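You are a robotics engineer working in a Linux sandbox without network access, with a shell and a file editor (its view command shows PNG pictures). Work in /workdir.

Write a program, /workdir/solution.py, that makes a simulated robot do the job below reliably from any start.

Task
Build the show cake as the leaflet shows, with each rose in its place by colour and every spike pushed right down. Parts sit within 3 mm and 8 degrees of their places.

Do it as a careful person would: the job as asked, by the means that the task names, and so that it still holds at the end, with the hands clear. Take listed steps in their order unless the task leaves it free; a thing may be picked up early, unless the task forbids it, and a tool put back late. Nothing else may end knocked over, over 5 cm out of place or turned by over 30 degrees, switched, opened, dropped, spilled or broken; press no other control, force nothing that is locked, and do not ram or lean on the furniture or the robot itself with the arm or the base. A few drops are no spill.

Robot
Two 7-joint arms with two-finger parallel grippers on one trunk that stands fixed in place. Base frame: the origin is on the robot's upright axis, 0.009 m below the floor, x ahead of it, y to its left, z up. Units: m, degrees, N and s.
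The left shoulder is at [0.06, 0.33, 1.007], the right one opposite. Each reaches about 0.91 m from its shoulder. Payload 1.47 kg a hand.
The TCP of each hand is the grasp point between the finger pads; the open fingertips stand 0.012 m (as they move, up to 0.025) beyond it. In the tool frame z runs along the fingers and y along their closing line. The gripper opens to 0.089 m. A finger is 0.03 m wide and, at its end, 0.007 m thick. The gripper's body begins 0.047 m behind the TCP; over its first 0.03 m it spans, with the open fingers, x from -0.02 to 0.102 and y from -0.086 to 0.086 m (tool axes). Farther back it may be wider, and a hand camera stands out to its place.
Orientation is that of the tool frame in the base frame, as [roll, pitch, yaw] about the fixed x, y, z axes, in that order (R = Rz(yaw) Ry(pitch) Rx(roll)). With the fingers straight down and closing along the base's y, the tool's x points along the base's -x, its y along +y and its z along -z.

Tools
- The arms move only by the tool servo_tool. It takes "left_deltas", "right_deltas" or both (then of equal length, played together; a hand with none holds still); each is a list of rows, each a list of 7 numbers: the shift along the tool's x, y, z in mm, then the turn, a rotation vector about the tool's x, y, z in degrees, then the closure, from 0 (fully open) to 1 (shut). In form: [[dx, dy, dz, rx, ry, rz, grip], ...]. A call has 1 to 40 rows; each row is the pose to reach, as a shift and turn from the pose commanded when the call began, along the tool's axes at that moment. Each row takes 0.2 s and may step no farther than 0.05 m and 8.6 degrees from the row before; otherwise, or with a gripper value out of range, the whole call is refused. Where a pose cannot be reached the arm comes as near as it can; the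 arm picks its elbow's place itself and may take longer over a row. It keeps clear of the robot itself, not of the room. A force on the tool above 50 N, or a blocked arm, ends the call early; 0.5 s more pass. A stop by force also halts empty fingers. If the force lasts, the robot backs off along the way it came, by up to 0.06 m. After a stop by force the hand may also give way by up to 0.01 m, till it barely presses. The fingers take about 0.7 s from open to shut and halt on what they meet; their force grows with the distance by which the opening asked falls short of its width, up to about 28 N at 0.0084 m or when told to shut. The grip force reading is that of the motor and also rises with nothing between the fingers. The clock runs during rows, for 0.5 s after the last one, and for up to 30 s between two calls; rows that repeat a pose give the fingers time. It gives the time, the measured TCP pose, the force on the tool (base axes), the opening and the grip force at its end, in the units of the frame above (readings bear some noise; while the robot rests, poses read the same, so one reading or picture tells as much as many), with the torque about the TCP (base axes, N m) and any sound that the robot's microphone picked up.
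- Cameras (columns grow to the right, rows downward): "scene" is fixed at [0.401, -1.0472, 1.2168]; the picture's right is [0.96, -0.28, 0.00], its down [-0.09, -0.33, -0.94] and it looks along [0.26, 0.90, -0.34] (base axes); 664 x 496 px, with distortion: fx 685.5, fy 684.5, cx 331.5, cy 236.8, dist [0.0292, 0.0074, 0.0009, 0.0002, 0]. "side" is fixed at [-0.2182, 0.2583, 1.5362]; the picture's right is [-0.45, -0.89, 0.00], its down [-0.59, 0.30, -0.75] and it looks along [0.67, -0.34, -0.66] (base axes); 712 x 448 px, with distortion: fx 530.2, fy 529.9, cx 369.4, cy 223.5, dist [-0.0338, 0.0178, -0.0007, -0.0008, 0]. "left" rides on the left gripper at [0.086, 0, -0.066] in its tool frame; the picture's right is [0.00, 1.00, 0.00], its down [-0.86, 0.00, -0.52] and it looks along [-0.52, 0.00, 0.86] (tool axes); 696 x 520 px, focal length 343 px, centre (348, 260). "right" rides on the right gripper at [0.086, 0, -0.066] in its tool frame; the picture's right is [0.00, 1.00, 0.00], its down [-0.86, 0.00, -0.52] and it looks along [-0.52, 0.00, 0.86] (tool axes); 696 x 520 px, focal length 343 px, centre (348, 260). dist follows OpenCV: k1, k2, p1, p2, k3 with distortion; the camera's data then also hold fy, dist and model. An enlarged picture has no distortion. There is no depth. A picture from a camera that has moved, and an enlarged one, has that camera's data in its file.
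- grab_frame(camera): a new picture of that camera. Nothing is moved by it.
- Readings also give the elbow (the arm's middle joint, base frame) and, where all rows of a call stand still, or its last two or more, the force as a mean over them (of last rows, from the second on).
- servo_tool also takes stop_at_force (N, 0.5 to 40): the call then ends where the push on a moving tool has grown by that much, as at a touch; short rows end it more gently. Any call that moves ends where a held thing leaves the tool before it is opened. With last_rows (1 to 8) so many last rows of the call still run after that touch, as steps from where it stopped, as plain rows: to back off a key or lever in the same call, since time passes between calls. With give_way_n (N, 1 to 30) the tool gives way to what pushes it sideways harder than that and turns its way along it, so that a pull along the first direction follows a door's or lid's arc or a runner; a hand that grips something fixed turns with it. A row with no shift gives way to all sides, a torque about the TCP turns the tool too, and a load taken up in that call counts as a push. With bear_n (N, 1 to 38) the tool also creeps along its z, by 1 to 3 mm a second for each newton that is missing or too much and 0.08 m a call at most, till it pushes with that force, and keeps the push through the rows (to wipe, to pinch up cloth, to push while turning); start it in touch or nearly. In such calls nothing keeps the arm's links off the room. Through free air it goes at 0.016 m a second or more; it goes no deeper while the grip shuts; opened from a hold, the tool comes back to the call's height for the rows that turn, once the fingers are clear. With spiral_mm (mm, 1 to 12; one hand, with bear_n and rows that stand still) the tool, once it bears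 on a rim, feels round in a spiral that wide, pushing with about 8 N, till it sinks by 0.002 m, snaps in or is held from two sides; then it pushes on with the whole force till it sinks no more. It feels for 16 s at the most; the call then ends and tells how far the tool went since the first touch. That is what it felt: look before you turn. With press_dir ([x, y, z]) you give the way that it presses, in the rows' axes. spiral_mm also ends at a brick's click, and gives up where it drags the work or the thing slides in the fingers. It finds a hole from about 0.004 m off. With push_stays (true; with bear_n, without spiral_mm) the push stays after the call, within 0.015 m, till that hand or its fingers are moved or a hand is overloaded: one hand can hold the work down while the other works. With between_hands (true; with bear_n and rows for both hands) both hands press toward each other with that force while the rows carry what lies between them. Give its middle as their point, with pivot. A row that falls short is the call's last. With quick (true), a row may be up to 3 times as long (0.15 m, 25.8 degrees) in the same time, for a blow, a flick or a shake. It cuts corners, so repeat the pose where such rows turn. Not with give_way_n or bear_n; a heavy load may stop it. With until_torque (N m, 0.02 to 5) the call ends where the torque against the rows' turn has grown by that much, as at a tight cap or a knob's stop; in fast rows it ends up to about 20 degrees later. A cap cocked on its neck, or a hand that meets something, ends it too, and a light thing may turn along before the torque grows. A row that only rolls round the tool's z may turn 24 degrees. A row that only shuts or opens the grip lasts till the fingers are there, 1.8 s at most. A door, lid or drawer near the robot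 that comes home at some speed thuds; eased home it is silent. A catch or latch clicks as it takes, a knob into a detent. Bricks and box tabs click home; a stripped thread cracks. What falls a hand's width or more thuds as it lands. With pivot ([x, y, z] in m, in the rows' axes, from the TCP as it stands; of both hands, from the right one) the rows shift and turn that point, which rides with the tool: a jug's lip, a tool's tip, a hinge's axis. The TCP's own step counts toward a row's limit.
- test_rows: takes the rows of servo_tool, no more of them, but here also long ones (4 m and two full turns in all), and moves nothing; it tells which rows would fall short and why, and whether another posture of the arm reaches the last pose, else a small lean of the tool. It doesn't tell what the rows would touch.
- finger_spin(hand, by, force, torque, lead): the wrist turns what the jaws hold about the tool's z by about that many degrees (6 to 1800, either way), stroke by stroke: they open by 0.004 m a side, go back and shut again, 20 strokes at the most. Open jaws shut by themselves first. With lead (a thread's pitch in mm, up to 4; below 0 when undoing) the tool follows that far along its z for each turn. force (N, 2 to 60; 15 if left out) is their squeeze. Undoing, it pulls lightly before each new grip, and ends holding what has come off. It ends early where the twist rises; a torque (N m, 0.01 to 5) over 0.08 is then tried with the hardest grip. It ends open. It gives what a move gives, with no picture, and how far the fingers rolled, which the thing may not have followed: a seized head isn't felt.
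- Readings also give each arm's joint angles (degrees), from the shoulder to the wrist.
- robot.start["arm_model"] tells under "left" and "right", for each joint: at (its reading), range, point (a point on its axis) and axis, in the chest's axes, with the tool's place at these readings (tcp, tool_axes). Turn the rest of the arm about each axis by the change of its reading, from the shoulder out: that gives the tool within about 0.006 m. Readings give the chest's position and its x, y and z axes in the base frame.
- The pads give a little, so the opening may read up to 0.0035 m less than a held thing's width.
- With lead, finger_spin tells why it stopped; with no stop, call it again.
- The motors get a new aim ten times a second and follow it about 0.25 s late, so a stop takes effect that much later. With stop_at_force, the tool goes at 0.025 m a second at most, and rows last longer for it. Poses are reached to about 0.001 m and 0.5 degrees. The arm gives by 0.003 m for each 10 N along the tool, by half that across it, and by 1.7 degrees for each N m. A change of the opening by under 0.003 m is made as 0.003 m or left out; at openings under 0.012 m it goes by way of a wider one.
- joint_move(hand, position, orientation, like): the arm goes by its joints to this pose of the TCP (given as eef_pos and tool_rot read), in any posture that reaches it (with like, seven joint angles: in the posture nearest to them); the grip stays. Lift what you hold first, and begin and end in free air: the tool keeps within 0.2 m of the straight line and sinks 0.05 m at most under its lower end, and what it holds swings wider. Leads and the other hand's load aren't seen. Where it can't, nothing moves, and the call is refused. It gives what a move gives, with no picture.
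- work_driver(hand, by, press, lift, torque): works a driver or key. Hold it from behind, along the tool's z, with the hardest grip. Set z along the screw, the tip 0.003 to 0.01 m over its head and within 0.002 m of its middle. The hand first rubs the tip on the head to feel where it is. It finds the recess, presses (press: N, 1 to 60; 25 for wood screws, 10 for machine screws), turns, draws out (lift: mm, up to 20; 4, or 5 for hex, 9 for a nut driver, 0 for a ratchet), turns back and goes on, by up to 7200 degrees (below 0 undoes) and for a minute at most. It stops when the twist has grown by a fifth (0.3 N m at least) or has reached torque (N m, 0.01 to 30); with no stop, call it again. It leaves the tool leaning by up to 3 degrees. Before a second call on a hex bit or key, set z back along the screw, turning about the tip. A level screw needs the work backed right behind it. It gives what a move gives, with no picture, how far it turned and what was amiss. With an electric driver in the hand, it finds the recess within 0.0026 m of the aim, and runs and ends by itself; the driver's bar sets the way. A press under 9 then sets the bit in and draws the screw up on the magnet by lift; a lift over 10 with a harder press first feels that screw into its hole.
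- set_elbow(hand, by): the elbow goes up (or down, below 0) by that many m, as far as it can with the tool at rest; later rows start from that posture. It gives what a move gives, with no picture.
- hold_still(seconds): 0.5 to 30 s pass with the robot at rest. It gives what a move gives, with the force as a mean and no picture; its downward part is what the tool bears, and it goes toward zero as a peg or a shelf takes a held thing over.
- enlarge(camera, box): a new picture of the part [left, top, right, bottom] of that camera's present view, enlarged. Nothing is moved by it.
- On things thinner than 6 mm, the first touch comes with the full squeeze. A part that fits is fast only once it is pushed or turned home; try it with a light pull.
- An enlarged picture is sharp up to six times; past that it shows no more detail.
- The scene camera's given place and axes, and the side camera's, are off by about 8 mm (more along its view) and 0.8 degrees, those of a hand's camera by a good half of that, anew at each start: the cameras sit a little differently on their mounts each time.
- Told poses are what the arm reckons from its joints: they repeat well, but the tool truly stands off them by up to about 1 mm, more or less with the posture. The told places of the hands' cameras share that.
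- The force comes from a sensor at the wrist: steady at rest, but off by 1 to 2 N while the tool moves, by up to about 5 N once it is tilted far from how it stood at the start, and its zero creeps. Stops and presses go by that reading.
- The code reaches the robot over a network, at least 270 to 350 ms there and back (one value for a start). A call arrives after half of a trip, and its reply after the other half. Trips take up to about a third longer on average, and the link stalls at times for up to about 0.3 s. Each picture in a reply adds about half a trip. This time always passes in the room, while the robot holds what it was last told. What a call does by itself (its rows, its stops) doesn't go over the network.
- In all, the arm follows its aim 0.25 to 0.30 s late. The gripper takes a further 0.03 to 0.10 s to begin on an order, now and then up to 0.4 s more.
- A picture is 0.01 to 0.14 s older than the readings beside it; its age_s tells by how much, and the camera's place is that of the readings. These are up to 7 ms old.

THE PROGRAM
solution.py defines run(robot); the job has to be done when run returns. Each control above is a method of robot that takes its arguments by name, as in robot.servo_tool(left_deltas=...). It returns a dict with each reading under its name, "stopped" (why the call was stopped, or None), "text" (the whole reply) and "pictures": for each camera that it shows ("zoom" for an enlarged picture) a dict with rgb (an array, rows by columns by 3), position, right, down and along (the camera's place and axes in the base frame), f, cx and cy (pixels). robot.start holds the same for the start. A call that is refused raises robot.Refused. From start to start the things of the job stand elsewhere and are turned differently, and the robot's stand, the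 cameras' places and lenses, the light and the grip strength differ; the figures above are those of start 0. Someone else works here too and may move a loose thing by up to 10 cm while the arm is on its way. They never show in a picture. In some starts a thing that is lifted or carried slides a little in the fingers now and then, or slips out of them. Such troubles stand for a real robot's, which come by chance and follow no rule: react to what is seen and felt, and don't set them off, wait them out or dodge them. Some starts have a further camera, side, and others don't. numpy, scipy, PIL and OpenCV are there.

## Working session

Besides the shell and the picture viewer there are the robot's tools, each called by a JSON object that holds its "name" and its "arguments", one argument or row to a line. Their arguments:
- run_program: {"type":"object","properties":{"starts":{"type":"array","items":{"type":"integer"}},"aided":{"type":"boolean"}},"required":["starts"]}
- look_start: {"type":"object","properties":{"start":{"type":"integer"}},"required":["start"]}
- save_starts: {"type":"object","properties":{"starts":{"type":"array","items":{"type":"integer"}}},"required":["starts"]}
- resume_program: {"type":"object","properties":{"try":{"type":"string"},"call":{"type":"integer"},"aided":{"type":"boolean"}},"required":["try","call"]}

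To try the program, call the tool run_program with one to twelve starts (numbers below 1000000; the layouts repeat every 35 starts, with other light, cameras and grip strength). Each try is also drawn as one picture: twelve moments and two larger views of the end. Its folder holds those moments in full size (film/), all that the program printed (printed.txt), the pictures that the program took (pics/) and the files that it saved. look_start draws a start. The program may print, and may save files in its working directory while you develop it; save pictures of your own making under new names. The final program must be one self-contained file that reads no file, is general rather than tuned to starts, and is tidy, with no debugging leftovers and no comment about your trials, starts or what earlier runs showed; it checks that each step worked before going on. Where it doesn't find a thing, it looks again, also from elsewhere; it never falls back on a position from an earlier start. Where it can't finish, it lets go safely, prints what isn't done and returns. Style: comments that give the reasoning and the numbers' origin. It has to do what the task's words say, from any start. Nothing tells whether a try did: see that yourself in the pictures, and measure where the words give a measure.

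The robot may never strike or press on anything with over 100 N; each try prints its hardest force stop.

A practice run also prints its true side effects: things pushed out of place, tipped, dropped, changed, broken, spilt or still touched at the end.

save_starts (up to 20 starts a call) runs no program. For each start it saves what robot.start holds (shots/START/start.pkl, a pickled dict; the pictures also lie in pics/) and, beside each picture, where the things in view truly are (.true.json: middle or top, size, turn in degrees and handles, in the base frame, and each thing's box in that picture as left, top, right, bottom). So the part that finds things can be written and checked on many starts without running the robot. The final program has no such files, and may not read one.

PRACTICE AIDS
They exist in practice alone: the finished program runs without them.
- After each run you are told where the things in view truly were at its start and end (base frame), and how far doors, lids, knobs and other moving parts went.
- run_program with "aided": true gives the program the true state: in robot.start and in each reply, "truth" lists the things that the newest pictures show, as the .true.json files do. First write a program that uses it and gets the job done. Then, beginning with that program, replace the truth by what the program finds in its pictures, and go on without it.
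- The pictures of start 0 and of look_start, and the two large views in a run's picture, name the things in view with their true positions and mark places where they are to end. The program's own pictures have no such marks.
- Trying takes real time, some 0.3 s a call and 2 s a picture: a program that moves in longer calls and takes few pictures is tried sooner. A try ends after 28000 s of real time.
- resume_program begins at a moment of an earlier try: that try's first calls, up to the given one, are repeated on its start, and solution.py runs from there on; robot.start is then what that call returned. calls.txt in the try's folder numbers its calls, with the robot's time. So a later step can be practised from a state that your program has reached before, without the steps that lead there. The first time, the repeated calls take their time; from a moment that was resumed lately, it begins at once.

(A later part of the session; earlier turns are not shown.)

```bash
cd /workdir && cat src/i_job.py | head -420
```

```text
# --------------------------------------------------------------------- job

ENTERED = 2 * MM  # a tip that has sunk this far is in the hole's mouth, not on the icing
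ENGAGED = 6 * MM  # this deep in its hole, a part stands by itself
STUCK = 2.5 * MM  # a push that ends this much short has not got home; the arm gives by less
PROUD = 'stands proud'


def straightened(part):
    """The part upright if it is nearly so, or else with its x axis level if it is round."""
    kind, axis = part.shape, part.pose[:3, 2]
    if np.radians(part.tilt) * kind.radius < 5 * MM + 2 * kind.core.rough:
        core = kind.core.middle * UP
        return part.posed(level(np.r_[part.at(core) - part.size * core, heading(part.pose[:3, 0])]))
    if kind.period:
        return part
    return part.posed(level(np.r_[part.pose[:3, 3], heading(axis) + 90]) @ turn('x', part.tilt))


def fault(part, home):
    """What is wrong with a part that should be at home.

    A part near its place can only be that low with its spike in the hole, and then the hole
    holds it within the task's 3 mm and 8 degrees. So the height is judged most strictly.
    """
    core, period = part.shape.core.middle * UP, part.shape.period
    off = part.at(core) - home.at(core)
    if norm(off[:2]) > 4 * MM + 0.2 * max(off[2], 0) or part.tilt > 8:
        return 'stands askew'
    if period and abs(wrap(heading(part.pose[:3, 0]) - heading(home.pose[:3, 0]), period)) > 6:
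        return 'is turned'
    if off[2] > 1.5 * MM + part.shape.core.rough / 3:
        return PROUD
    return None


def can_be_pressed(part):
    """The small tier would tip, and the heart's thin edge could wedge between the fingertips."""
    return part.shape not in (SMALL_TIER, HEART)


def in_fingers(part, jaws, views, others):
    """A held part as the pictures show it.

    Flat pads let it shift between them and turn about their closing line, jaws, but little else.
    """
    kind, axis = part.shape, part.pose[:3, 2]
    across, grip = unit(np.cross(jaws, axis)), part.at(kind.grips[0][0] * MM * UP)
    about = frame(grip, np.c_[across, jaws, np.cross(across, jaws)])
    in_pads = inverse(frame(grip, np.c_[across, np.cross(axis, across), axis])) @ part.pose

    def fitted(start, shift, lean, blur):
        skew = 0.4 if kind.radius > 0.03 else 5  # a rose's short rim can sit askew between them
        doubt = [shift, min(shift, 2 * MM), shift, min(lean, skew), lean, min(lean, 4) * bool(kind.period)]
        fit = start.posed(best_move([start], views, others, about, doubt, blur) @ start.pose)
        return worth(fit, views, others), fit

    part = part.posed(about @ in_pads)
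    shifts = frame(grid(range(-20, 21, 4), [0], range(-20, 21, 4)) @ about[:3, :3].T * MM)
    starts = best_first(scanned(part.posed(about @ pivot @ in_pads), shifts, views, others, 3 * MM)
                        for pivot in turn('y', np.arange(-96, 97, 8)))
    merit, seen = fitted(part, MM, 0.4, 1.5 * MM)
    slid = [fitted(start, 8 * MM, 10, 3 * MM) for start in (part, *starts[:2])]
    trace('   slid?', merit, *[(m, fit.tilt) for m, fit in slid])
    # Noise can pass for a small tilt, so a slide counts only if it fits clearly better.
    return best_first([(merit + 0.04 * agreement([seen], views, others)[1], seen), *slid])[0]


def near_home(home, views, others):
    """A part that was let go at its place, as the pictures show it: at any depth, or fallen over."""
    kind = home.shape
    fits = [refined(home.posed(shifted(home.pose, up * UP)), views, others, 3 * MM,
                    lean=3 if kind.radius > 0.03 else 0.5) for up in np.arange(0, kind.spike, 7 * MM)]
    fits = [max(fits, key=lambda fit: agreement([fit], views, others)[0])]
    if kind.rests[1:]:
        core, mouth = home.at(np.outer([kind.core.middle[2], kind.spike], UP))
        fits.append(searched(kind, home.size, core, views, others, mouth[2], kind.rests[1:]))
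    return max(fits, key=lambda fit: worth(fit, views, others))


def face(arm, sights, blockers, tilt, covered, useless=()):
    """Bring the camera to where it sees those points: square to the covered views, off the useless ones."""
    target = sights.mean(0)
    ways = grid(np.arange(0, 360, 15), (20, 35, 50, 62, 72))
    rays = np.array([direction(*way) for way in ways])
    costs = ((ways[:, 1] - tilt) / 25) ** 2
    costs += [6 * hidden(sights, target + 0.3 * ray, blockers, 2 * MM).mean() for ray in rays]
    for view in covered:
        costs += 2.5 * np.cos(np.radians(ways[:, 0] - heading(view.eye - target))) ** 4
    for view in (*covered, *useless):
        costs += 3 * np.maximum(rays @ unit(view.eye - target), 0) ** 12
    near_enough = norm(target + 0.3 * rays - arm.chain.shoulder) < 0.85
    arm.aim(target, rays[near_enough], costs[near_enough], (0.22, 0.29, 0.38))


class Job:
    def __init__(self, robot):
        self.table, readings = Table(), dict(robot.start)
        self.arms = [Arm(robot, side, readings, self.table) for side in ('left', 'right')]
        self.left, self.right = self.arms
        self.left.other, self.right.other = self.right, self.left
        self.surveys = 0
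        self.jammed = set()  # the places where pressing did not help

    def nearest_arm(self, thing):
        return min(self.arms, key=lambda arm: norm(arm.chain.shoulder - thing.middle))

    # Finding things.

    def find_large_tier(self):
        top = 0.82  # a cake on a table of the usual height; calibration finds the true one
        for x, y in itertools.product((0.52, 0.63, 0.4), (-0.08, 0.1, -0.28, 0.3)):
            arm = self.left if y > 0.15 else self.right
            arm.other.park()
            arm.aim(np.array([x, y, top]), [direction(180, tilt) for tilt in (10, 30)], [0, 1], (0.36, 0.45))
            tier = spot_large_tier(arm.picture(), top)
            if tier:
                return tier
        raise Setback('the large tier is nowhere to be seen')

    def get_bearings(self):
        """Step 1: the large tier stands ready. Its holes calibrate both hand cameras."""
        tier = self.find_large_tier()
        # The parts are at most 0.12 m high; behind the tier stands the leaflet.
        behind = Piece(None, grid((110, 600), (-900, 900), (0, 310)))
        self.table.unseen = [floor_at(tier.pose[2, 3] + 0.125), Thing(Shape([behind]), frame(tier.pose[:3, 3]))]
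        sightings = []
        for arm in (self.right, self.left):
            arm.other.park()
            sightings += sight_holes(arm, tier)
        self.table.cake = calibrate(self.arms, sightings, tier)

    def survey(self):
        """Look over the whole table, each time from other sides."""
        # Where to look, from the large tier (m), and from which azimuth and tilt.
        stations = {
            self.left: [(0.03, 0.03, 100, 20), (0.15, 0.22, 150, 20), (0.13, 0.42, 190, 30), (0.03, 0.35, 110, 25),
                        (-0.1, 0.4, 180, 10), (0.03, 0.33, 200, 30), (-0.12, 0.2, 180, 5)],
            self.right: [(0.05, 0, 250, 15), (0.2, -0.22, 190, 30), (-0.15, -0.22, 180, 5), (-0.03, -0.35, 130, 25),
                         (-0.15, -0.46, 200, 10), (0.2, -0.4, 170, 30), (-0.03, -0.35, 270, 25), (0.06, -0.48, 100, 10)]}
        views = []
        for arm in [arm for arm in self.arms if not arm.held]:
            arm.get_ready(FULL_OPENING)
            for x, y, azimuth, tilt in stations[arm]:
                target = self.table.cake.pose[:3, 3] + (x, y, 0.03)
                ray = direction(azimuth + 70 * self.surveys, tilt)
                rays = [unit(ray + k * unit(arm.chain.shoulder - target)) for k in (0, 0.3, 0.8, 2)]
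                distance = max(0.42, self.table.skyline(target, target) - target[2] + 0.2)
                try:
                    arm.aim(target, rays, range(len(rays)), (distance, distance + 0.08))
                except Setback:
                    continue
                views.append(arm.picture())
        self.surveys += 1
        trace_dump('survey', views=views, cake=self.table.cake, seated=list(self.table.seated.values()), places=[p.name for p in self.table.seated])
        self.table.update(views, [arm.held.shape for arm in self.arms if arm.held])
        trace_fit('survey', views, self.table.things(), self.table.things())

    def inspect(self, part):
        """Measure a loose part from near, just before it is taken."""
        table, kind = self.table, part.shape
        arm = self.nearest_arm(part)
        arm.other.park()
        seen, others, views = part, table.things(part), []
        for enough in (None, 0.55, 0.45, 0.38):
            face(arm, seen.at(kind.corners[::9]), [seen, *others], 45, views)
            views.append(arm.close_up(part.middle, kind.radius + 0.025))
            if not enough:
                continue
            fits = [refined(part, views, others, kind.blur),
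                    searched(kind, part.size, part.at(kind.core.middle * UP), views, others, table.height, kind.rests)]
            seen = max(fits, key=lambda fit: worth(fit, views, others))
            share = agreement([seen], views, others)[0] * table.possible(seen, part)
            trace_fit('inspect', views, [seen], others, (seen.middle - part.middle) / MM, part.tilt, seen.tilt)
            # In two pictures a bloom can hide its spike, so a new tilt takes a third.
            if share > enough and (len(views) > 2 or angle(seen.pose[:3, 2], part.pose[:3, 2]) < 30):
                part.pose = straightened(seen).pose
                if kind in (PINK_ROSE, RED_ROSE):
                    part.shape = rose_kind(seen, views)
                return
            if share < 0.3:
                break
        table.loose.remove(part)
        table.phantoms.append(part)
        raise Surprise(f'the {kind.name} is not where it was seen')

    def anchored(self, view, place, part):
        """Shift the view's camera so that the cake is just where it is thought to be.

        The arms' readings are off by a millimetre or so, more than a hole allows. After this
        shift a part is measured against the cake itself, whichever hand's camera looks.
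        """
        whole = self.table.built
        anchors = [thing for thing in whole if thing.shape is (PILLAR if place is TIER_PLACE else place.tier)]
        if part.foot < self.table.mouth(place)[2]:  # its own hole is filled
            anchors += [thing for thing in whole if thing.shape in (place.kind, CANDLE)]
        others = [part, *self.table.things(*anchors)]
        about = frame(self.table.mouth(place), view.pose[:3, :3])
        view.shift = -best_move(anchors, [view], others, about, [4 * MM, 4 * MM, 0, 0, 0, 0], 3 * MM, 0)[:3, 3]
        share, length = agreement(anchors, [view], others, 0.7 * MM, 0)
        trace('   anchor', view.arm.side, view.shift / MM, share, round(length))
        return share > 0.5 and length > 14

    def cake_gone(self, arm, part):
        """Whether a wide picture shows that the cake has left, so that no hand need go near to find out."""
        share, length = agreement(self.table.built, [arm.picture()], [part], 2 * MM)
        trace('gone?', share, length)
        return share < 0.25 and length > 150

    def watch(self, arm, place, part, sights, radius, fit, sides=2):
        """Measure a part at its place with either hand's camera, by fit(pictures).

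        It looks on till pictures from that many sides show both the sights and the part plainly.
        """
        views, plain, tried, lost = [], [], [], 0
        seen, others = part, self.table.things()
        blockers, middle = [part, arm.hand(), *others], (part.middle + sights.mean(0)) / 2

        def helps(view):
            apart = [abs(wrap(heading(view.eye - middle) - heading(other.eye - middle), 180)) for other in plain]
            return min(apart, default=90) > 70 / sides and hidden(sights, view.eye, blockers + view.hands).mean() < 0.4

        for eyes, move in [(arm, False), (arm.other, False)] + [(arm.other, True)] * (sides + 2):
            if move:
                try:
                    face(eyes, sights, blockers, 50, plain, tried)
                except Surprise:
                    raise
                except Setback:
                    break
            else:
                outlook = eyes.outlook()
                if not (outlook.shows(middle, 40) and norm(outlook.eye - middle) < 0.42 and (eyes.held or helps(outlook))):
                    continue
            tried.append(eyes.close_up(middle, radius))
            if not self.anchored(tried[-1], place, part):
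                trace_fit('lost', tried[-1:], [self.table.tier(place), part], others)
                lost += move
                if not views and (lost == 2 or self.cake_gone(eyes, part)):
                    break
                continue
            views.append(tried[-1])
            seen, plain = fit(views) if len(views) > 1 else part, []
            for view in views:
                if helps(view) and (seen is part or agreement([seen], [view], others)[0] > 0.5):
                    plain.append(view)
            if len(plain) >= sides:
                break
        if not views:
            raise Surprise('the cake is not where it was seen')
        seen = fit(views) if seen is part else seen
        trace_fit('held' if arm.held else 'check', views, [seen], others, (seen.pose - part.pose)[:3, 3] / MM if arm.held else (seen.middle - part.middle) / MM, seen.tilt, unlevel(inverse(part.pose) @ seen.pose)[3])
        return seen if agreement([seen], plain or views, others)[0] > 0.35 else None

    # Moving things.

    def approach(self, plan):
        plan.arm.failed_poses.append(plan.tool)  # until it has worked
        plan.arm.get_ready(plan.opening)
        plan.arm.travel_to_any([plan.posture])

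    def pick(self, plan, part):
        arm, rise = plan.arm, headroom(part, plan.tool)
        if not part.shape.period:
            part.pose = plan.tool @ inverse(plan.grasp.pose)
        self.approach(plan)
        # A last look: it may have been moved while the hand was on its way.
        views, others = [arm.close_up(part.middle, part.shape.radius + 0.015)], self.table.things(part)
        move = best_move([part], views, others, frame(part.middle), [3 * MM, 3 * MM, 0, 0, 0, 0], 3 * MM)
        part.pose = move @ part.pose
        share, length = agreement([part], views, others)
        trace_fit('last', views, [part], others, move[:3, 3] / MM)
        if share < 0.3 and length > 20 or norm(move[:3, 3]) > 6 * MM:
            raise Surprise(f'the {part.shape.name} has been moved')
        tool = move @ plan.tool
        try:
            stopped = (arm.slide_to(shifted(tool, 0.8 * rise * UP), 5 * MM, stop_at_force=TOUCH)['stopped']
                       or arm.slide_to(tool, 3 * MM, stop_at_force=TOUCH)['stopped'])
            if stopped:
                if arm.pose[2, 3] > tool[2, 3] + 3 * MM:
                    raise Surprise(f'the fingers met something over the {part.shape.name}')
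                arm.slide(MM * UP)
            arm.set_opening(0, rows=4)
            if not 0.6 * plan.grasp.width < arm.opening < plan.grasp.width + 5 * MM:
                arm.set_opening(plan.opening)
                raise Surprise(f'the fingers missed the {part.shape.name}')
            self.table.loose.remove(part)
            arm.failed_poses.pop()
            arm.held, arm.held_width = part.posed(inverse(arm.pose) @ part.pose), arm.opening
        finally:
            arm.slide((tool[2, 3] + rise - arm.pose[2, 3]) * UP, 6 * MM)

    def carry(self, arm, goals):
        """Bring what the arm holds over the best of the goals, and tell which."""
        tools, rise = goals.poses @ inverse(arm.held.pose), headroom(arm.carried, arm.pose)
        if not len(tools):
            raise Setback('there is no room on the table')
        obstacles = near(self.table.obstacles(), tools[:, :3, 3])
        # The part never sits just as planned, so the fingers may have to do with less room.
        costs, postures = reach(arm, tools, (arm.opening, arm.opening + RELEASE), obstacles, rise, -MM)
        costs += goals.costs + 0.1 * np.abs(postures - arm.joints).max(1)
        order = [i for i in np.argsort(costs) if costs[i] < np.inf and not goals.spins[i] % (arm.held.shape.period or 1)]

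        def roomy(i):
            """The posture over a goal, a little aside if the load would pass close by something."""
            poses = shifted(tools[i], np.r_[[rise * UP], ring(0.018, range(0, 360, 30), rise)])
            gaps = np.min([clearance(obstacles, *placed(shifted(poses, height * UP), arm.balls()))
                           for height in (0, 0.02, 0.04, 0.06)], 0)
            q, arrived = arm.chain.solve(poses, postures[i])
            return q[0 if gaps[0] > 8 * MM else np.argmax(gaps + arrived)]

        arm.other.park()
        return goals.poses[order[arm.travel_to_any(map(roomy, order))]]

    def let_go(self, arm):
        part, arm.held = arm.carried, None
        arm.set_opening(max(arm.opening + RELEASE, 14 * MM), rows=3)
        arm.slide(headroom(part, arm.pose) * UP, 6 * MM)
        return part

    def lay_down(self, arm, goals):
        tool = self.carry(arm, goals) @ inverse(arm.held.pose)
        for height, step in ((0.02, 4 * MM), (0, 2 * MM)):
            arm.slide_to(shifted(tool, height * UP), step, stop_at_force=TOUCH)
        self.table.loose.append(self.let_go(arm))

    def line_up(self, arm, place, sides):
        """See how the part sits in the fingers. Gives the tool pose that puts its tip on its hole."""
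        part, kind, mouth = arm.carried, place.kind, self.table.mouth(place)
        if place is TIER_PLACE:
            sights = np.r_[part.at(CANDLE_HOLES), self.table.cake.at(ring(0.04, range(0, 360, 90), LARGE_TOP + 0.02))]
        else:
            sights = np.r_[mouth + ring(5 * MM, range(0, 360, 60)), part.at(ring(4 * MM, range(0, 360, 60), -MM))]
        seen = self.watch(arm, place, part, sights, 1.1 * kind.radius + 0.015,
                          lambda views: in_fingers(part, arm.pose[:3, 1], views, self.table.things()), sides)
        if not seen:
            raise Setback(f'the {kind.name} cannot be made out in the fingers')
        arm.held.pose = inverse(arm.pose) @ seen.pose
        yaw = heading((inverse(along(mouth, seen.pose[:3, 2])) @ seen.pose)[:3, 0])
        if kind.period:
            yaw -= wrap(yaw - heading(self.table.cake.pose[:3, 0]), kind.period)
        return level(np.r_[mouth, yaw]) @ inverse(arm.held.pose)

    def push_in(self, arm, tool, full):
        """Go down from the tool pose by full, or till something resists.

        Gives the depth if the hole has taken the spike; if not, the hand comes up again.
        """
        # The joints have some slack: two short steps take it up in the way of the push.
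        for height in (5 * MM, 2.5 * MM):
            arm.slide_to(shifted(tool, height * UP), 2 * MM, stop_at_force=TOUCH)
        weight = arm.weigh()
        for push in (TOUCH, 6, 8):  # spikes are a tight fit: firmer, once they are in the hole
            arm.slide_to(shifted(tool, -full * UP), MM, stop_at_force=push)
            depth = tool[2, 3] - arm.pose[2, 3]
            trace('   depth', depth / MM, 'of', full / MM, (arm.pose - tool)[:2, 3] / MM, push, arm.read('ft_force'))
            if not ENTERED < depth < full - STUCK:
                break
        if depth < ENGAGED:
            arm.slide(4 * MM * UP, 2 * MM)
            # A wedged spike takes its tier along, and would tip it over if pulled any farther.
            if depth < ENTERED or arm.weigh() < weight + 0.7:
                return None
            trace('WEDGED')
            arm.slide(-6 * MM * UP, MM, stop_at_force=2 * TOUCH)
        return depth

    def insert(self, arm, place):
        """Push the held part's spike down its hole and let go. Gives the arm that is then over it."""
        home, tool, misses = self.table.home(place), None, 0
        spike = home.size * place.kind.spike
        for _ in range(6):
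            if tool is None:
                goal = self.carry(arm, seat_goals(home))
                waiting, short = arm.pose, goal[2, 3] - home.pose[2, 3]
                tool = shifted(goal, (spike - short) * UP) @ inverse(arm.held.pose)
                full = spike - short if short > MM else spike + MM
            try:
                arm.slide_to(shifted(tool, HOVER * UP), 4 * MM, stop_at_force=TOUCH)
                before, tool = tool, self.line_up(arm, place, 3 if misses else 2)
                if norm((tool - before)[:3, 3]) > 5 * MM or angle(tool[:3, 2], before[:3, 2]) > 8:
                    tool = None  # it sits much otherwise than planned: the fingers' room needs a new check
                    continue
                # A hole takes the tip from 1.5 mm off, so a ring of tries covers over twice that.
                for offset in [np.zeros(3), *ring(2.2 * MM, range(0, 360, 60))][:7 if misses else 1]:
                    depth = self.push_in(arm, shifted(tool, offset), full)
                    if depth:
                        part = self.let_go(arm)
                        return self.press(part, 6) if depth < full - STUCK and can_be_pressed(part) else arm
                misses += 1
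            finally:
                if arm.held:
                    arm.slide_to(waiting, 4 * MM, stop_at_force=TOUCH)
        raise Setback(f'{place.name} does not go in')

    def press(self, part, force):
        """Push a part down that sticks in its hole. Pulled out again, it could lift its tier along."""
        plan = plan_press(self.arms, part, self.table.obstacles())
        if not plan:
            raise Surprise(f'no hand can press on the {part.shape.name}')
        self.table.loose.append(part)
        self.approach(plan)
        self.table.loose.remove(part)
        above = plan.arm.pose
        plan.arm.slide_to(shifted(plan.tool, 3 * MM * UP), 4 * MM, stop_at_force=TOUCH)
        plan.arm.slide(-(part.size * part.shape.spike + 5 * MM) * UP, MM, stop_at_force=force)
        trace('pressed', (plan.arm.pose - plan.tool)[:3, 3] / MM)
        plan.arm.slide_to(above, 6 * MM)
        return plan.arm

    def check(self, arm, place):
        """Look whether the part ended at its place, and press it home if it stands proud."""
        home, others, kind = self.table.home(place), self.table.things(), place.kind
        sights = home.at(kind.corners[:, 2].max() * UP + ring(0.012, range(0, 360, 60), 2 * MM))
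        self.table.unchecked = [home]
        for force in (6, 12, 20, None):
            seen = self.watch(arm, place, home, sights, max(0.075, 2 * kind.radius) * 1.1,
                              lambda views: near_home(home, views, others), 3 if kind is HEART else 2)
            if not seen:
                raise Surprise(f'{place.name} is not in its place')
```

```bash
cd /workdir && sed -n 420,520p src/i_job.py && cat src/g_table.py
```

```text
                raise Surprise(f'{place.name} is not in its place')
            self.table.unchecked, wrong = [], fault(seen, home)
            if not wrong and force == 6 and place is not TIER_PLACE and norm((seen.middle - home.middle)[:2]) > 2.3 * MM:
                wrong = PROUD  # right down, its collar would hold it upright
            if not wrong:
                self.table.seated[place] = straightened(seen) if place is TIER_PLACE else home
                return
            if wrong != PROUD or not force or not can_be_pressed(seen):
                break
            arm = self.press(seen, force)
        self.table.loose.append(seen)
        self.jammed.add(place)
        raise Setback(f'{place.name} {wrong}')

    def add_a_part(self, places):
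        """Fill one of the open places of a step, or at least bring a part nearer to that."""
        table = self.table
        parts = [part for part in table.loose if part.shape in {place.kind for place in places}]
        if not parts:
            table.phantoms.clear()
            raise Surprise(f'the part for {places[0].name} is nowhere to be seen')

        def awkwardness(part):
            on_cake = norm((part.middle - table.cake.middle)[:2]) < 0.13
            room = clearance(table.things(part), part.at(part.shape.core.middle * UP)[None], 0)
            return part.tilt / 1000 - min(room, 0.035) - on_cake + 0.01 * norm(part.middle - table.cake.middle)

        for part in sorted(parts, key=awkwardness):
            self.inspect(part)
            # The hole that it stands in, if any; else the farthest, which near parts would hide.
            suited = [place for place in places if place.kind is part.shape]
            suited.sort(key=lambda place: (not part.overlaps(table.home(place)), -norm(table.mouth(place))))
            for place in suited:
                wrong = fault(part, table.home(place))
                if not wrong or wrong == PROUD and place not in self.jammed:  # it is in its hole already
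                    table.loose.remove(part)
                    return self.check(self.nearest_arm(part), place)
                plan = plan_transfer(self.arms, part, seat_goals(table.home(place)), table.obstacles(part))
                trace_plan(place.name, plan, part)
                if plan:
                    self.pick(plan, part)
                    try:
                        arm = self.insert(plan.arm, place)
                    except Surprise:
                        if not plan.arm.held:
                            raise
                        self.survey()
                        arm = self.insert(plan.arm, place)
                    return self.check(arm, place)
            # No one grasp will do, as for a rose on its head: lay it down better first.
            goals = rest_goals(table, part, self.nearest_arm(table.cake).chain.shoulder)
            plan = suited and plan_transfer(self.arms, part, goals, table.obstacles(part))
            trace_plan('relay', plan, part)
            if plan:
                self.pick(plan, part)
                return self.lay_down(plan.arm, goals)
        raise Surprise(f'no hand can take the part for {places[0].name}')

    def empty_hands(self):
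        for arm in self.arms:
            if arm.held:
                self.lay_down(arm, rest_goals(self.table, arm.carried, arm.chain.shoulder, anyhow=True))

    def build(self):
        """Work through the steps. After a setback, go on from whatever the cameras then show."""
        stale, failures, most = not self.table.loose, 0, 0
        while self.table.open_places() and failures <= 10:
            trace_state(self)
            try:
                self.empty_hands()
                if not self.table.cake:
                    self.get_bearings()
                if stale:
                    self.survey()
                    stale = False
                self.add_a_part(self.table.open_places())
                if not self.table.open_places():
                    # The fingers pass close by the heart with two of the candles, and it turns easily.
                    self.check(self.nearest_arm(self.table.seated.pop(HEART_PLACE)), HEART_PLACE)
            except Setback as setback:
                print(f'Setback: {setback}.')
                trace('SETBACK', setback)
                stale |= isinstance(setback, Surprise)
            failures = 0 if len(self.table.seated) > most else failures + 1
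            most = max(most, len(self.table.seated))


def run(robot):
    job = Job(robot)
    trace_resume(job)
    job.build()
    for tidy in (job.empty_hands, job.left.park, job.right.park):
        try:
            tidy()
        except Setback as setback:
            print(f'Setback: {setback}.')
    undone = [place.name for place in PLACES if place not in job.table.seated]
    print('Not done: ' + ', '.join(undone) if undone else 'The cake is built.')
# ------------------------------------------------------------------- table

def textured_points(views):
    """Points in space that two pictures show alike."""
    sift, matcher = cv2.SIFT_create(1500), cv2.BFMatcher()
    features = []
    for view in views:
        keys, codes = sift.detectAndCompute(view.rgb[..., 1], np.uint8(~view.mask(view.hands)))
        if len(keys) > 1:
            features.append((view.eye, view.rays([key.pt for key in keys]), codes))
    points = []
    for (eye_a, rays_a, codes_a), (eye_b, rays_b, codes_b) in itertools.combinations(features, 2):
        if norm(eye_a - eye_b) > 0.45:
            continue
        for best, second in matcher.knnMatch(codes_a, codes_b, 2):
            a, b = rays_a[best.queryIdx], rays_b[best.trainIdx]
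            if best.distance < 0.8 * second.distance and angle(a, b) > 8:
                s, t = np.linalg.lstsq(np.c_[a, -b], eye_b - eye_a, rcond=None)[0]
                if min(s, t) > 0.15 and norm(eye_a + s * a - eye_b - t * b) < 4 * MM:
                    points.append(eye_a + s * a)
    return np.reshape(points, (-1, 3))


def find_leaflet(points, table):
    """The leaflet on its stand: 0.43 m wide, 0.28 m high, leaning back by 30 degrees."""
    points = points[(points[:, 2] > table + 0.01) & (points[:, 2] < table + 0.28)] - table * UP
    points = points[np.unique((points / 0.012).round(), axis=0, return_index=True)[1]]
    best = (0, None, None)
    for azimuth in range(120, 240):
        local = apply(turn('z', -azimuth), points)
        feet = local[:, 0] + local[:, 2] * np.tan(np.radians(30))
        # High points count most: nothing else on the table is that tall.
        votes = np.clip(1 - ((feet - feet[:, None]) / 0.008) ** 2, 0, 1) @ local[:, 2]
        if votes.max(initial=0) > best[0]:
            foot = feet[np.argmax(votes)]
            best = (votes.max(), turn('z', azimuth) @ frame((foot, 0, table)), local[abs(feet - foot) < 0.008, 1])
    votes, pose, across = best
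    if votes < 1.5:  # some 15 points
        return None
    starts = across[:, None]
    fullest = across[np.argmax(((across >= starts) & (across < starts + 0.42)).sum(1))]
    left, right = np.percentile(across[(across >= fullest) & (across < fullest + 0.42)], [2, 98]) / MM
    unseen = max(430 - (right - left), 20)
    trace('leaflet', pose[:3, 3], len(across), left, right, unseen)
    side = [(4, 0), (-158, 280), (-220, 280), (-220, 0)]
    corners = [(x, y, z) for x, z in side for y in (left - unseen, right + unseen)]
    return Thing(Shape([Piece(None, corners)]), pose)


def rose_kind(rose, views):
    """Pink or red: pink petals have about a half of red in their colour, red ones over two thirds."""
    cells = rose.at(rose.shape.core.middle + grid(*[(-6 * MM, 0, 6 * MM)] * 3))
    red, green, _, _ = np.concatenate([shares(sample(view.rgb, view.project(cells)), view.arm.icing[view.lens])
                                       for view in views], 1)
    petals = green <= max(0.29, green.min())
    trace('   redness', np.median(red[petals]))
    return PINK_ROSE if np.median(red[petals]) < 0.57 else RED_ROSE


def views_of(point, views):
    """The five nearest pictures that show a point. From over 0.75 m a part has too few pixels."""
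    views = [view for view in views if view.shows(point, 10) and norm(view.eye - point) < 0.75
             and not hidden(point[None], view.eye, view.hands)[0]]
    return sorted(views, key=lambda view: norm(view.eye - point))[:5]


def alike(kind, things):
    """The things of that kind, with pink and red roses as one."""
    return [thing for thing in things if thing.shape is kind or {thing.shape, kind} == {PINK_ROSE, RED_ROSE}]


Place = collections.namedtuple('Place', 'name kind tier mouth')
HEART_PLACE = Place('the heart', HEART, SMALL_TIER, (0, 0, POST_TOP))
TIER_PLACE = Place('the small tier', SMALL_TIER, LARGE_TIER, (0, 0, LARGE_TOP + 70 * MM))  # the pegs' tips

# The leaflet's steps, in its order. Within a step the order is free.
STEPS = [
    [Place(f'rose {i + 1} ({kind.name})', kind, LARGE_TIER, tuple(ROSE_HOLES[i]))
     for i, kind in enumerate([PINK_ROSE, RED_ROSE, YELLOW_ROSE, RED_ROSE, PINK_ROSE])],
    [Place(f'pillar {i + 1}', PILLAR, LARGE_TIER, tuple(hole)) for i, hole in enumerate(PILLAR_HOLES)],
    [TIER_PLACE],
    [HEART_PLACE],
    [Place(f'candle {i + 1}', CANDLE, SMALL_TIER, tuple(hole)) for i, hole in enumerate(CANDLE_HOLES)]]
PLACES = [place for step in STEPS for place in step]
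ODD_TILTS = (15, 30, 45, 60, 75, 105, 120, 135, 155)  # of a part that leans on something


class Table:
    """What is known of the things on the table."""

    def __init__(self):
        self.cake = None  # the large tier
        self.seated = {}  # the parts on it, by place
        self.loose = []  # the other parts, and the block and the rack that hold them
        self.unchecked = []  # a part that was let go at its place and not seen since
        self.leaflet, self.print_marks = None, np.zeros((0, 3))
        self.unseen = [floor_at(0.95)]  # until it has looked, a hand stays about as high as it starts
        self.borne = np.zeros((0, 3))  # where things have stood, so that there is table
        self.phantoms = []  # what looked like a part from afar, but not from near

    @property
    def height(self):
        return self.cake.pose[2, 3]

    @property
    def built(self):
        return [self.cake, *self.seated.values()]

    def skyline(self, a, b):
        """How high things may stand on the way from a to b, should one have been moved by 0.1 m."""
        if not self.cake:
            return 0
        tops = [self.height + 0.115]  # the tallest loose thing is a pillar in its rack
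        if rod(a[:2], b[:2], 0.28)(self.cake.middle[:2]) < 0:  # with half a hand and half a small tier
            tops += [thing.at(thing.shape.corners)[:, 2].max() + 8 * MM for thing in self.built]
        return max(tops)

    def things(self, *but):
        things = [self.cake, self.leaflet, *self.seated.values(), *self.loose]
        return [thing for thing in things if thing and thing not in but]

    def obstacles(self, *but):
        # The slender parts can lean a little in their holes.
        things = [padded(thing, 1.5 * MM * (thing.shape in (CANDLE, HEART))) for thing in self.things(*but)]
        # The fingertips may graze the table, or they would not get round a lying candle.
        floor = self.unseen or [floor_at(min([self.height] + [thing.foot for thing in but]) - MM)]
        return things + floor

    def possible(self, thing, *but):
        """Nothing floats, and nothing is inside the table or another thing."""
        core = thing.shape.core
        return (thing.at(core.middle * UP)[2] - core.half.min() > self.height - 7 * MM
                and clearance(self.obstacles(*but), thing.at(thing.shape.corners), 0) < 0.025
                and not any(map(thing.overlaps, self.things(*but))))

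    def tier(self, place):
        return self.cake if place.tier is LARGE_TIER else self.seated[TIER_PLACE]

    def mouth(self, place):
        return self.tier(place).at(place.mouth)

    def home(self, place):
        """The part of that place as it should end up."""
        pose = frame(self.mouth(place) - self.cake.size * place.kind.spike * UP, self.cake.pose[:3, :3])
        return Thing(place.kind, pose, self.cake.size)

    def open_places(self):
        """Those of the first step that is not complete."""
        steps = [[place for place in step if place not in self.seated] for step in STEPS]
        return next(filter(None, steps), [])

    def follow_cake(self, views):
        """If the large tier was moved, find it again with all that is on it."""
        def after(move):
            return [thing.posed(move @ thing.pose) for thing in self.built]

        def settled(move, blur):
            doubt = [2 * blur, 2 * blur, 0, 0, 0, 2]
            return best_move(after(move), views, self.unchecked, move @ self.cake.pose, doubt, blur) @ move

        middle, reach = self.cake.middle, np.array([0.2, 0.2, 0])
        views = sorted(views, key=lambda view: norm(view.project(middle) - view.centre))[:5]
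        share = agreement(self.built, views, self.unchecked)[0]
        trace('cake', share)
        if share < 0.6:
            spot = next(spots(LARGE_TIER, views, [], middle - reach, middle + reach), middle)
            pose = settled(frame(spot - middle), 0.03) @ self.cake.pose
            moves = pose @ turn('z', np.arange(-60, 60, 2.5)) @ inverse(self.cake.pose)
            move = settled(max(moves, key=lambda m: agreement(after(m), views, [], 3 * MM)[0]), 3 * MM)
            trace('cake moved?', unlevel(move @ self.cake.pose) - unlevel(self.cake.pose), agreement(after(move), views, [])[0])
            if agreement(after(move), views, self.unchecked)[0] > share + 0.1:
                for thing in self.built:
                    thing.pose = move @ thing.pose

    def follow_small_tier(self, views):
        """If the small tier has left the pillars, it is to do again with all that was on it."""
        tier = self.seated.get(TIER_PLACE)
        if tier:
            share, length = agreement([tier], views_of(tier.middle, views), self.things(tier), 2 * MM)
            if share < 0.3 and length > 400:
                self.loose += [self.seated.pop(place) for place in PLACES[PLACES.index(TIER_PLACE):]
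                               if place in self.seated]

    def hints(self, kind, count, views):
        """Where to look for things of a kind, and at which tilts, from the likely to the rare."""
        origin, core, tilts = self.cake.pose[:3, 3], kind.core.middle * UP, kind.rests or (0,)
        if kind in (PILLAR, HEART):
            for rack, hole in itertools.product(alike(RACK, self.loose), RACK_HOLES):
                yield rack.at(hole + core - kind.spike * UP), (0,)
        # Boxes round the cake to look in: for things upright on the table or in a holder,
        # for lying ones, and for those that have fallen on the cake.
        upright, low = (origin + [(-0.32, -0.68, a), (0.4, 0.68, b)]
                        for a, b in ((core[2], core[2] + 0.02 * bool(kind.rests)), (0.006, 0.055)))
        upstairs = origin + [(-0.13, -0.13, 0.085), (0.13, 0.13, 0.3)]
        if 'rose' in kind.name:
            rounds = [(kind, low, tilts), (kind, low, tilts), (STALK, low, tilts)]
        else:
            rounds = [(kind, upright, (0,))] * 2 + [(kind, low, tilts)] * bool(kind.rests)
        if kind.rests:
            rounds.append((kind, upstairs, tilts))
        if kind.rests[1:]:
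            rounds += [(kind, low, ODD_TILTS), (kind, upstairs, ODD_TILTS)]
        for mark, box, tilts in rounds:
            bases = (LARGE_TIER, SMALL_TIER) if box is upstairs else (BLOCK, RACK) if kind.rests else ()
            known = [thing for thing in self.things() if thing.shape not in bases]
            for spot in itertools.islice(spots(mark, views, known, *box), count + 3):
                yield spot, tilts

    def rating(self, thing, views):
        """Which share of a thing's outline the pictures bear out; 0 if they show too little of it."""
        share, length = agreement([thing], views_of(thing.middle, views), self.things(), thing.shape.blur / 2)
        trace('   spot', thing.shape.name, thing.middle, round(thing.tilt), round(share, 2), round(length))
        return share * (length > 100)

    def fits(self, kind, count, views, guesses):
        """Things of a kind, fitted at the guesses and then at the hints, each with its share."""
        for guess in guesses:
            if near := views_of(guess.middle, views):
                thing = refined(guess, near, self.things(), 3 * MM) if kind.rests else guess
                # A holder is as dark as its shadow, and a sheen can all but hide it.
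                yield thing, self.rating(thing, views) + 0.35 * (not kind.rests)
        tried = set()
        for spot, tilts in self.hints(kind, count, views):
            near, others = views_of(spot, views), self.things()
            if len(near) > 1 and (*spot, tilts) not in tried and clearance(others, spot[None], 0) > 0:
                tried.add((*spot, tilts))
                thing = searched(kind, self.cake.size, spot, near, others, self.height, tilts)
                yield thing, self.rating(thing, views)

    def find(self, kind, count, views, guesses):
        """Add plainly seen things to the loose ones, up to count. Gives the doubtful ones, best first."""
        doubtful = []
        for thing, share in self.fits(kind, count, views, guesses):
            if share < 0.33 or not self.possible(thing) or any(map(thing.overlaps, alike(kind, self.phantoms))):
                continue
            if kind is RED_ROSE:
                thing.shape = rose_kind(thing, views_of(thing.middle, views))
            # Much in the room is white, and one side of a holder alone fits fairly well.
            if share < {PILLAR: 0.6, CANDLE: 0.45, BLOCK: 0.85, RACK: 0.85}.get(kind, 0.5):
                doubtful.append((share, thing))
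                continue
            trace('found', thing.shape.name, thing.middle, round(thing.tilt), share)
            self.loose.append(thing)
            if len(alike(kind, self.loose)) >= count:
                return []
        return best_first(doubtful)

    def under_row(self, holder, views):
        """The holder as its row of four parts tells it, if they still stand 50 mm apart."""
        kind, offset = (CANDLE, (0, 55 * MM, 0)) if holder is BLOCK else (PILLAR, (25 * MM, 0, 0))
        row, size = np.array([part.middle for part in alike(kind, self.loose)]), self.cake.size
        if len(row) != 4:
            return []
        count, middle, yaw, _ = match_pattern(row, grid((-75, -25, 25, 75), [0]) * MM * size, (0.9, 1.1), 6 * MM)
        ways = [Thing(holder, level([*middle[:2], self.height, yaw + side]) @ frame(size * np.array(offset)), size)
                for side in (0, 180) if count > 3.2]

        def mismatch(way):
            """On the right side of the row, the top has the same colour as round the parts."""
            top = way.at(holder.middle + holder.core.half * grid(*[np.linspace(-0.9, 0.9, 16)] * 2, [1]))
            away, steps = norm((top[:, None] - row)[..., :2]).min(1), []
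            for view in views_of(way.middle, views):
                seen = view.shows(top) & ~hidden(top, view.eye, view.hands + self.things())
                colours = np.log(sample(view.rgb, view.project(top)) + 5)
                close, far = colours[seen & (away < 0.024)], colours[seen & (away > 0.04)]
                if min(len(close), len(far)) > 5:
                    steps.append(norm(np.median(close, 0) - np.median(far, 0)))
            return np.mean(steps or [np.inf])

        return sorted(ways, key=mismatch)[:1]

    def update(self, views, held):
        """Find everything that is neither on the cake nor in a hand."""
        self.follow_cake(views)
        self.follow_small_tier(views)
        self.print_marks = np.r_[self.print_marks, textured_points(views)]
        self.leaflet = find_leaflet(self.print_marks, self.height)
        wanted = collections.Counter(place.kind for place in PLACES if place not in self.seated)
        wanted.subtract(held)
        wanted[RED_ROSE] += wanted[PINK_ROSE]  # these are found together and told apart later
        wanted[BLOCK] = wanted[RACK] = 1
        guesses, self.unseen, doubtful = [*self.loose, *self.unchecked], [], {}
        self.loose = [thing for thing in self.loose if len(views_of(thing.middle, views)) < 2]
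        for kind in (SMALL_TIER, CANDLE, BLOCK, RED_ROSE, PILLAR, RACK, PILLAR, HEART, YELLOW_ROSE):
            if not kind.rests and not alike(kind, self.loose):
                self.loose += self.under_row(kind, views)
            if len(alike(kind, self.loose)) < wanted[kind]:
                doubtful[kind] = self.find(kind, wanted[kind], views, alike(kind, guesses))
                self.loose += doubtful[kind][:not kind.rests]
        for thing in (self.cake, *self.loose):
            self.borne = np.r_[self.borne, thing.at(thing.shape.corners)]
        # The doubtful parts come last, so that they take no plain one's place.
        for kind, things in doubtful.items():
            for thing in things:
                if len(alike(kind, self.loose)) < wanted[kind] and not any(map(thing.overlaps, self.things())):
                    trace('doubtful', thing.shape.name, thing.middle, round(thing.tilt))
                    self.loose.append(thing)

    def free_spots(self, part, near):
        """A few bare spots of the table, well off its edge."""
        sides = ConvexHull(self.borne[:, :2]).equations
        cells = self.cake.pose[:3, 3] + grid(np.arange(-0.3, 0.3, 0.01), np.arange(-0.6, 0.6, 0.01), [0.005])
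        cells = cells[(cells[:, :2] @ sides[:, :2].T + sides[:, 2]).max(1) < -0.02]
        room = clearance(self.things(part), cells[:, None], part.size * part.shape.radius)
        merit = np.minimum(room, 0.05) - 0.1 * abs(norm((cells - near)[:, :2]) - 0.45)
        chosen = []
        for i in np.argsort(-merit):
            if room[i] > 0.005 and len(chosen) < 3 and all(norm(cells[i] - spot) > 0.06 for spot in chosen):
                chosen.append(cells[i])
        return chosen
```

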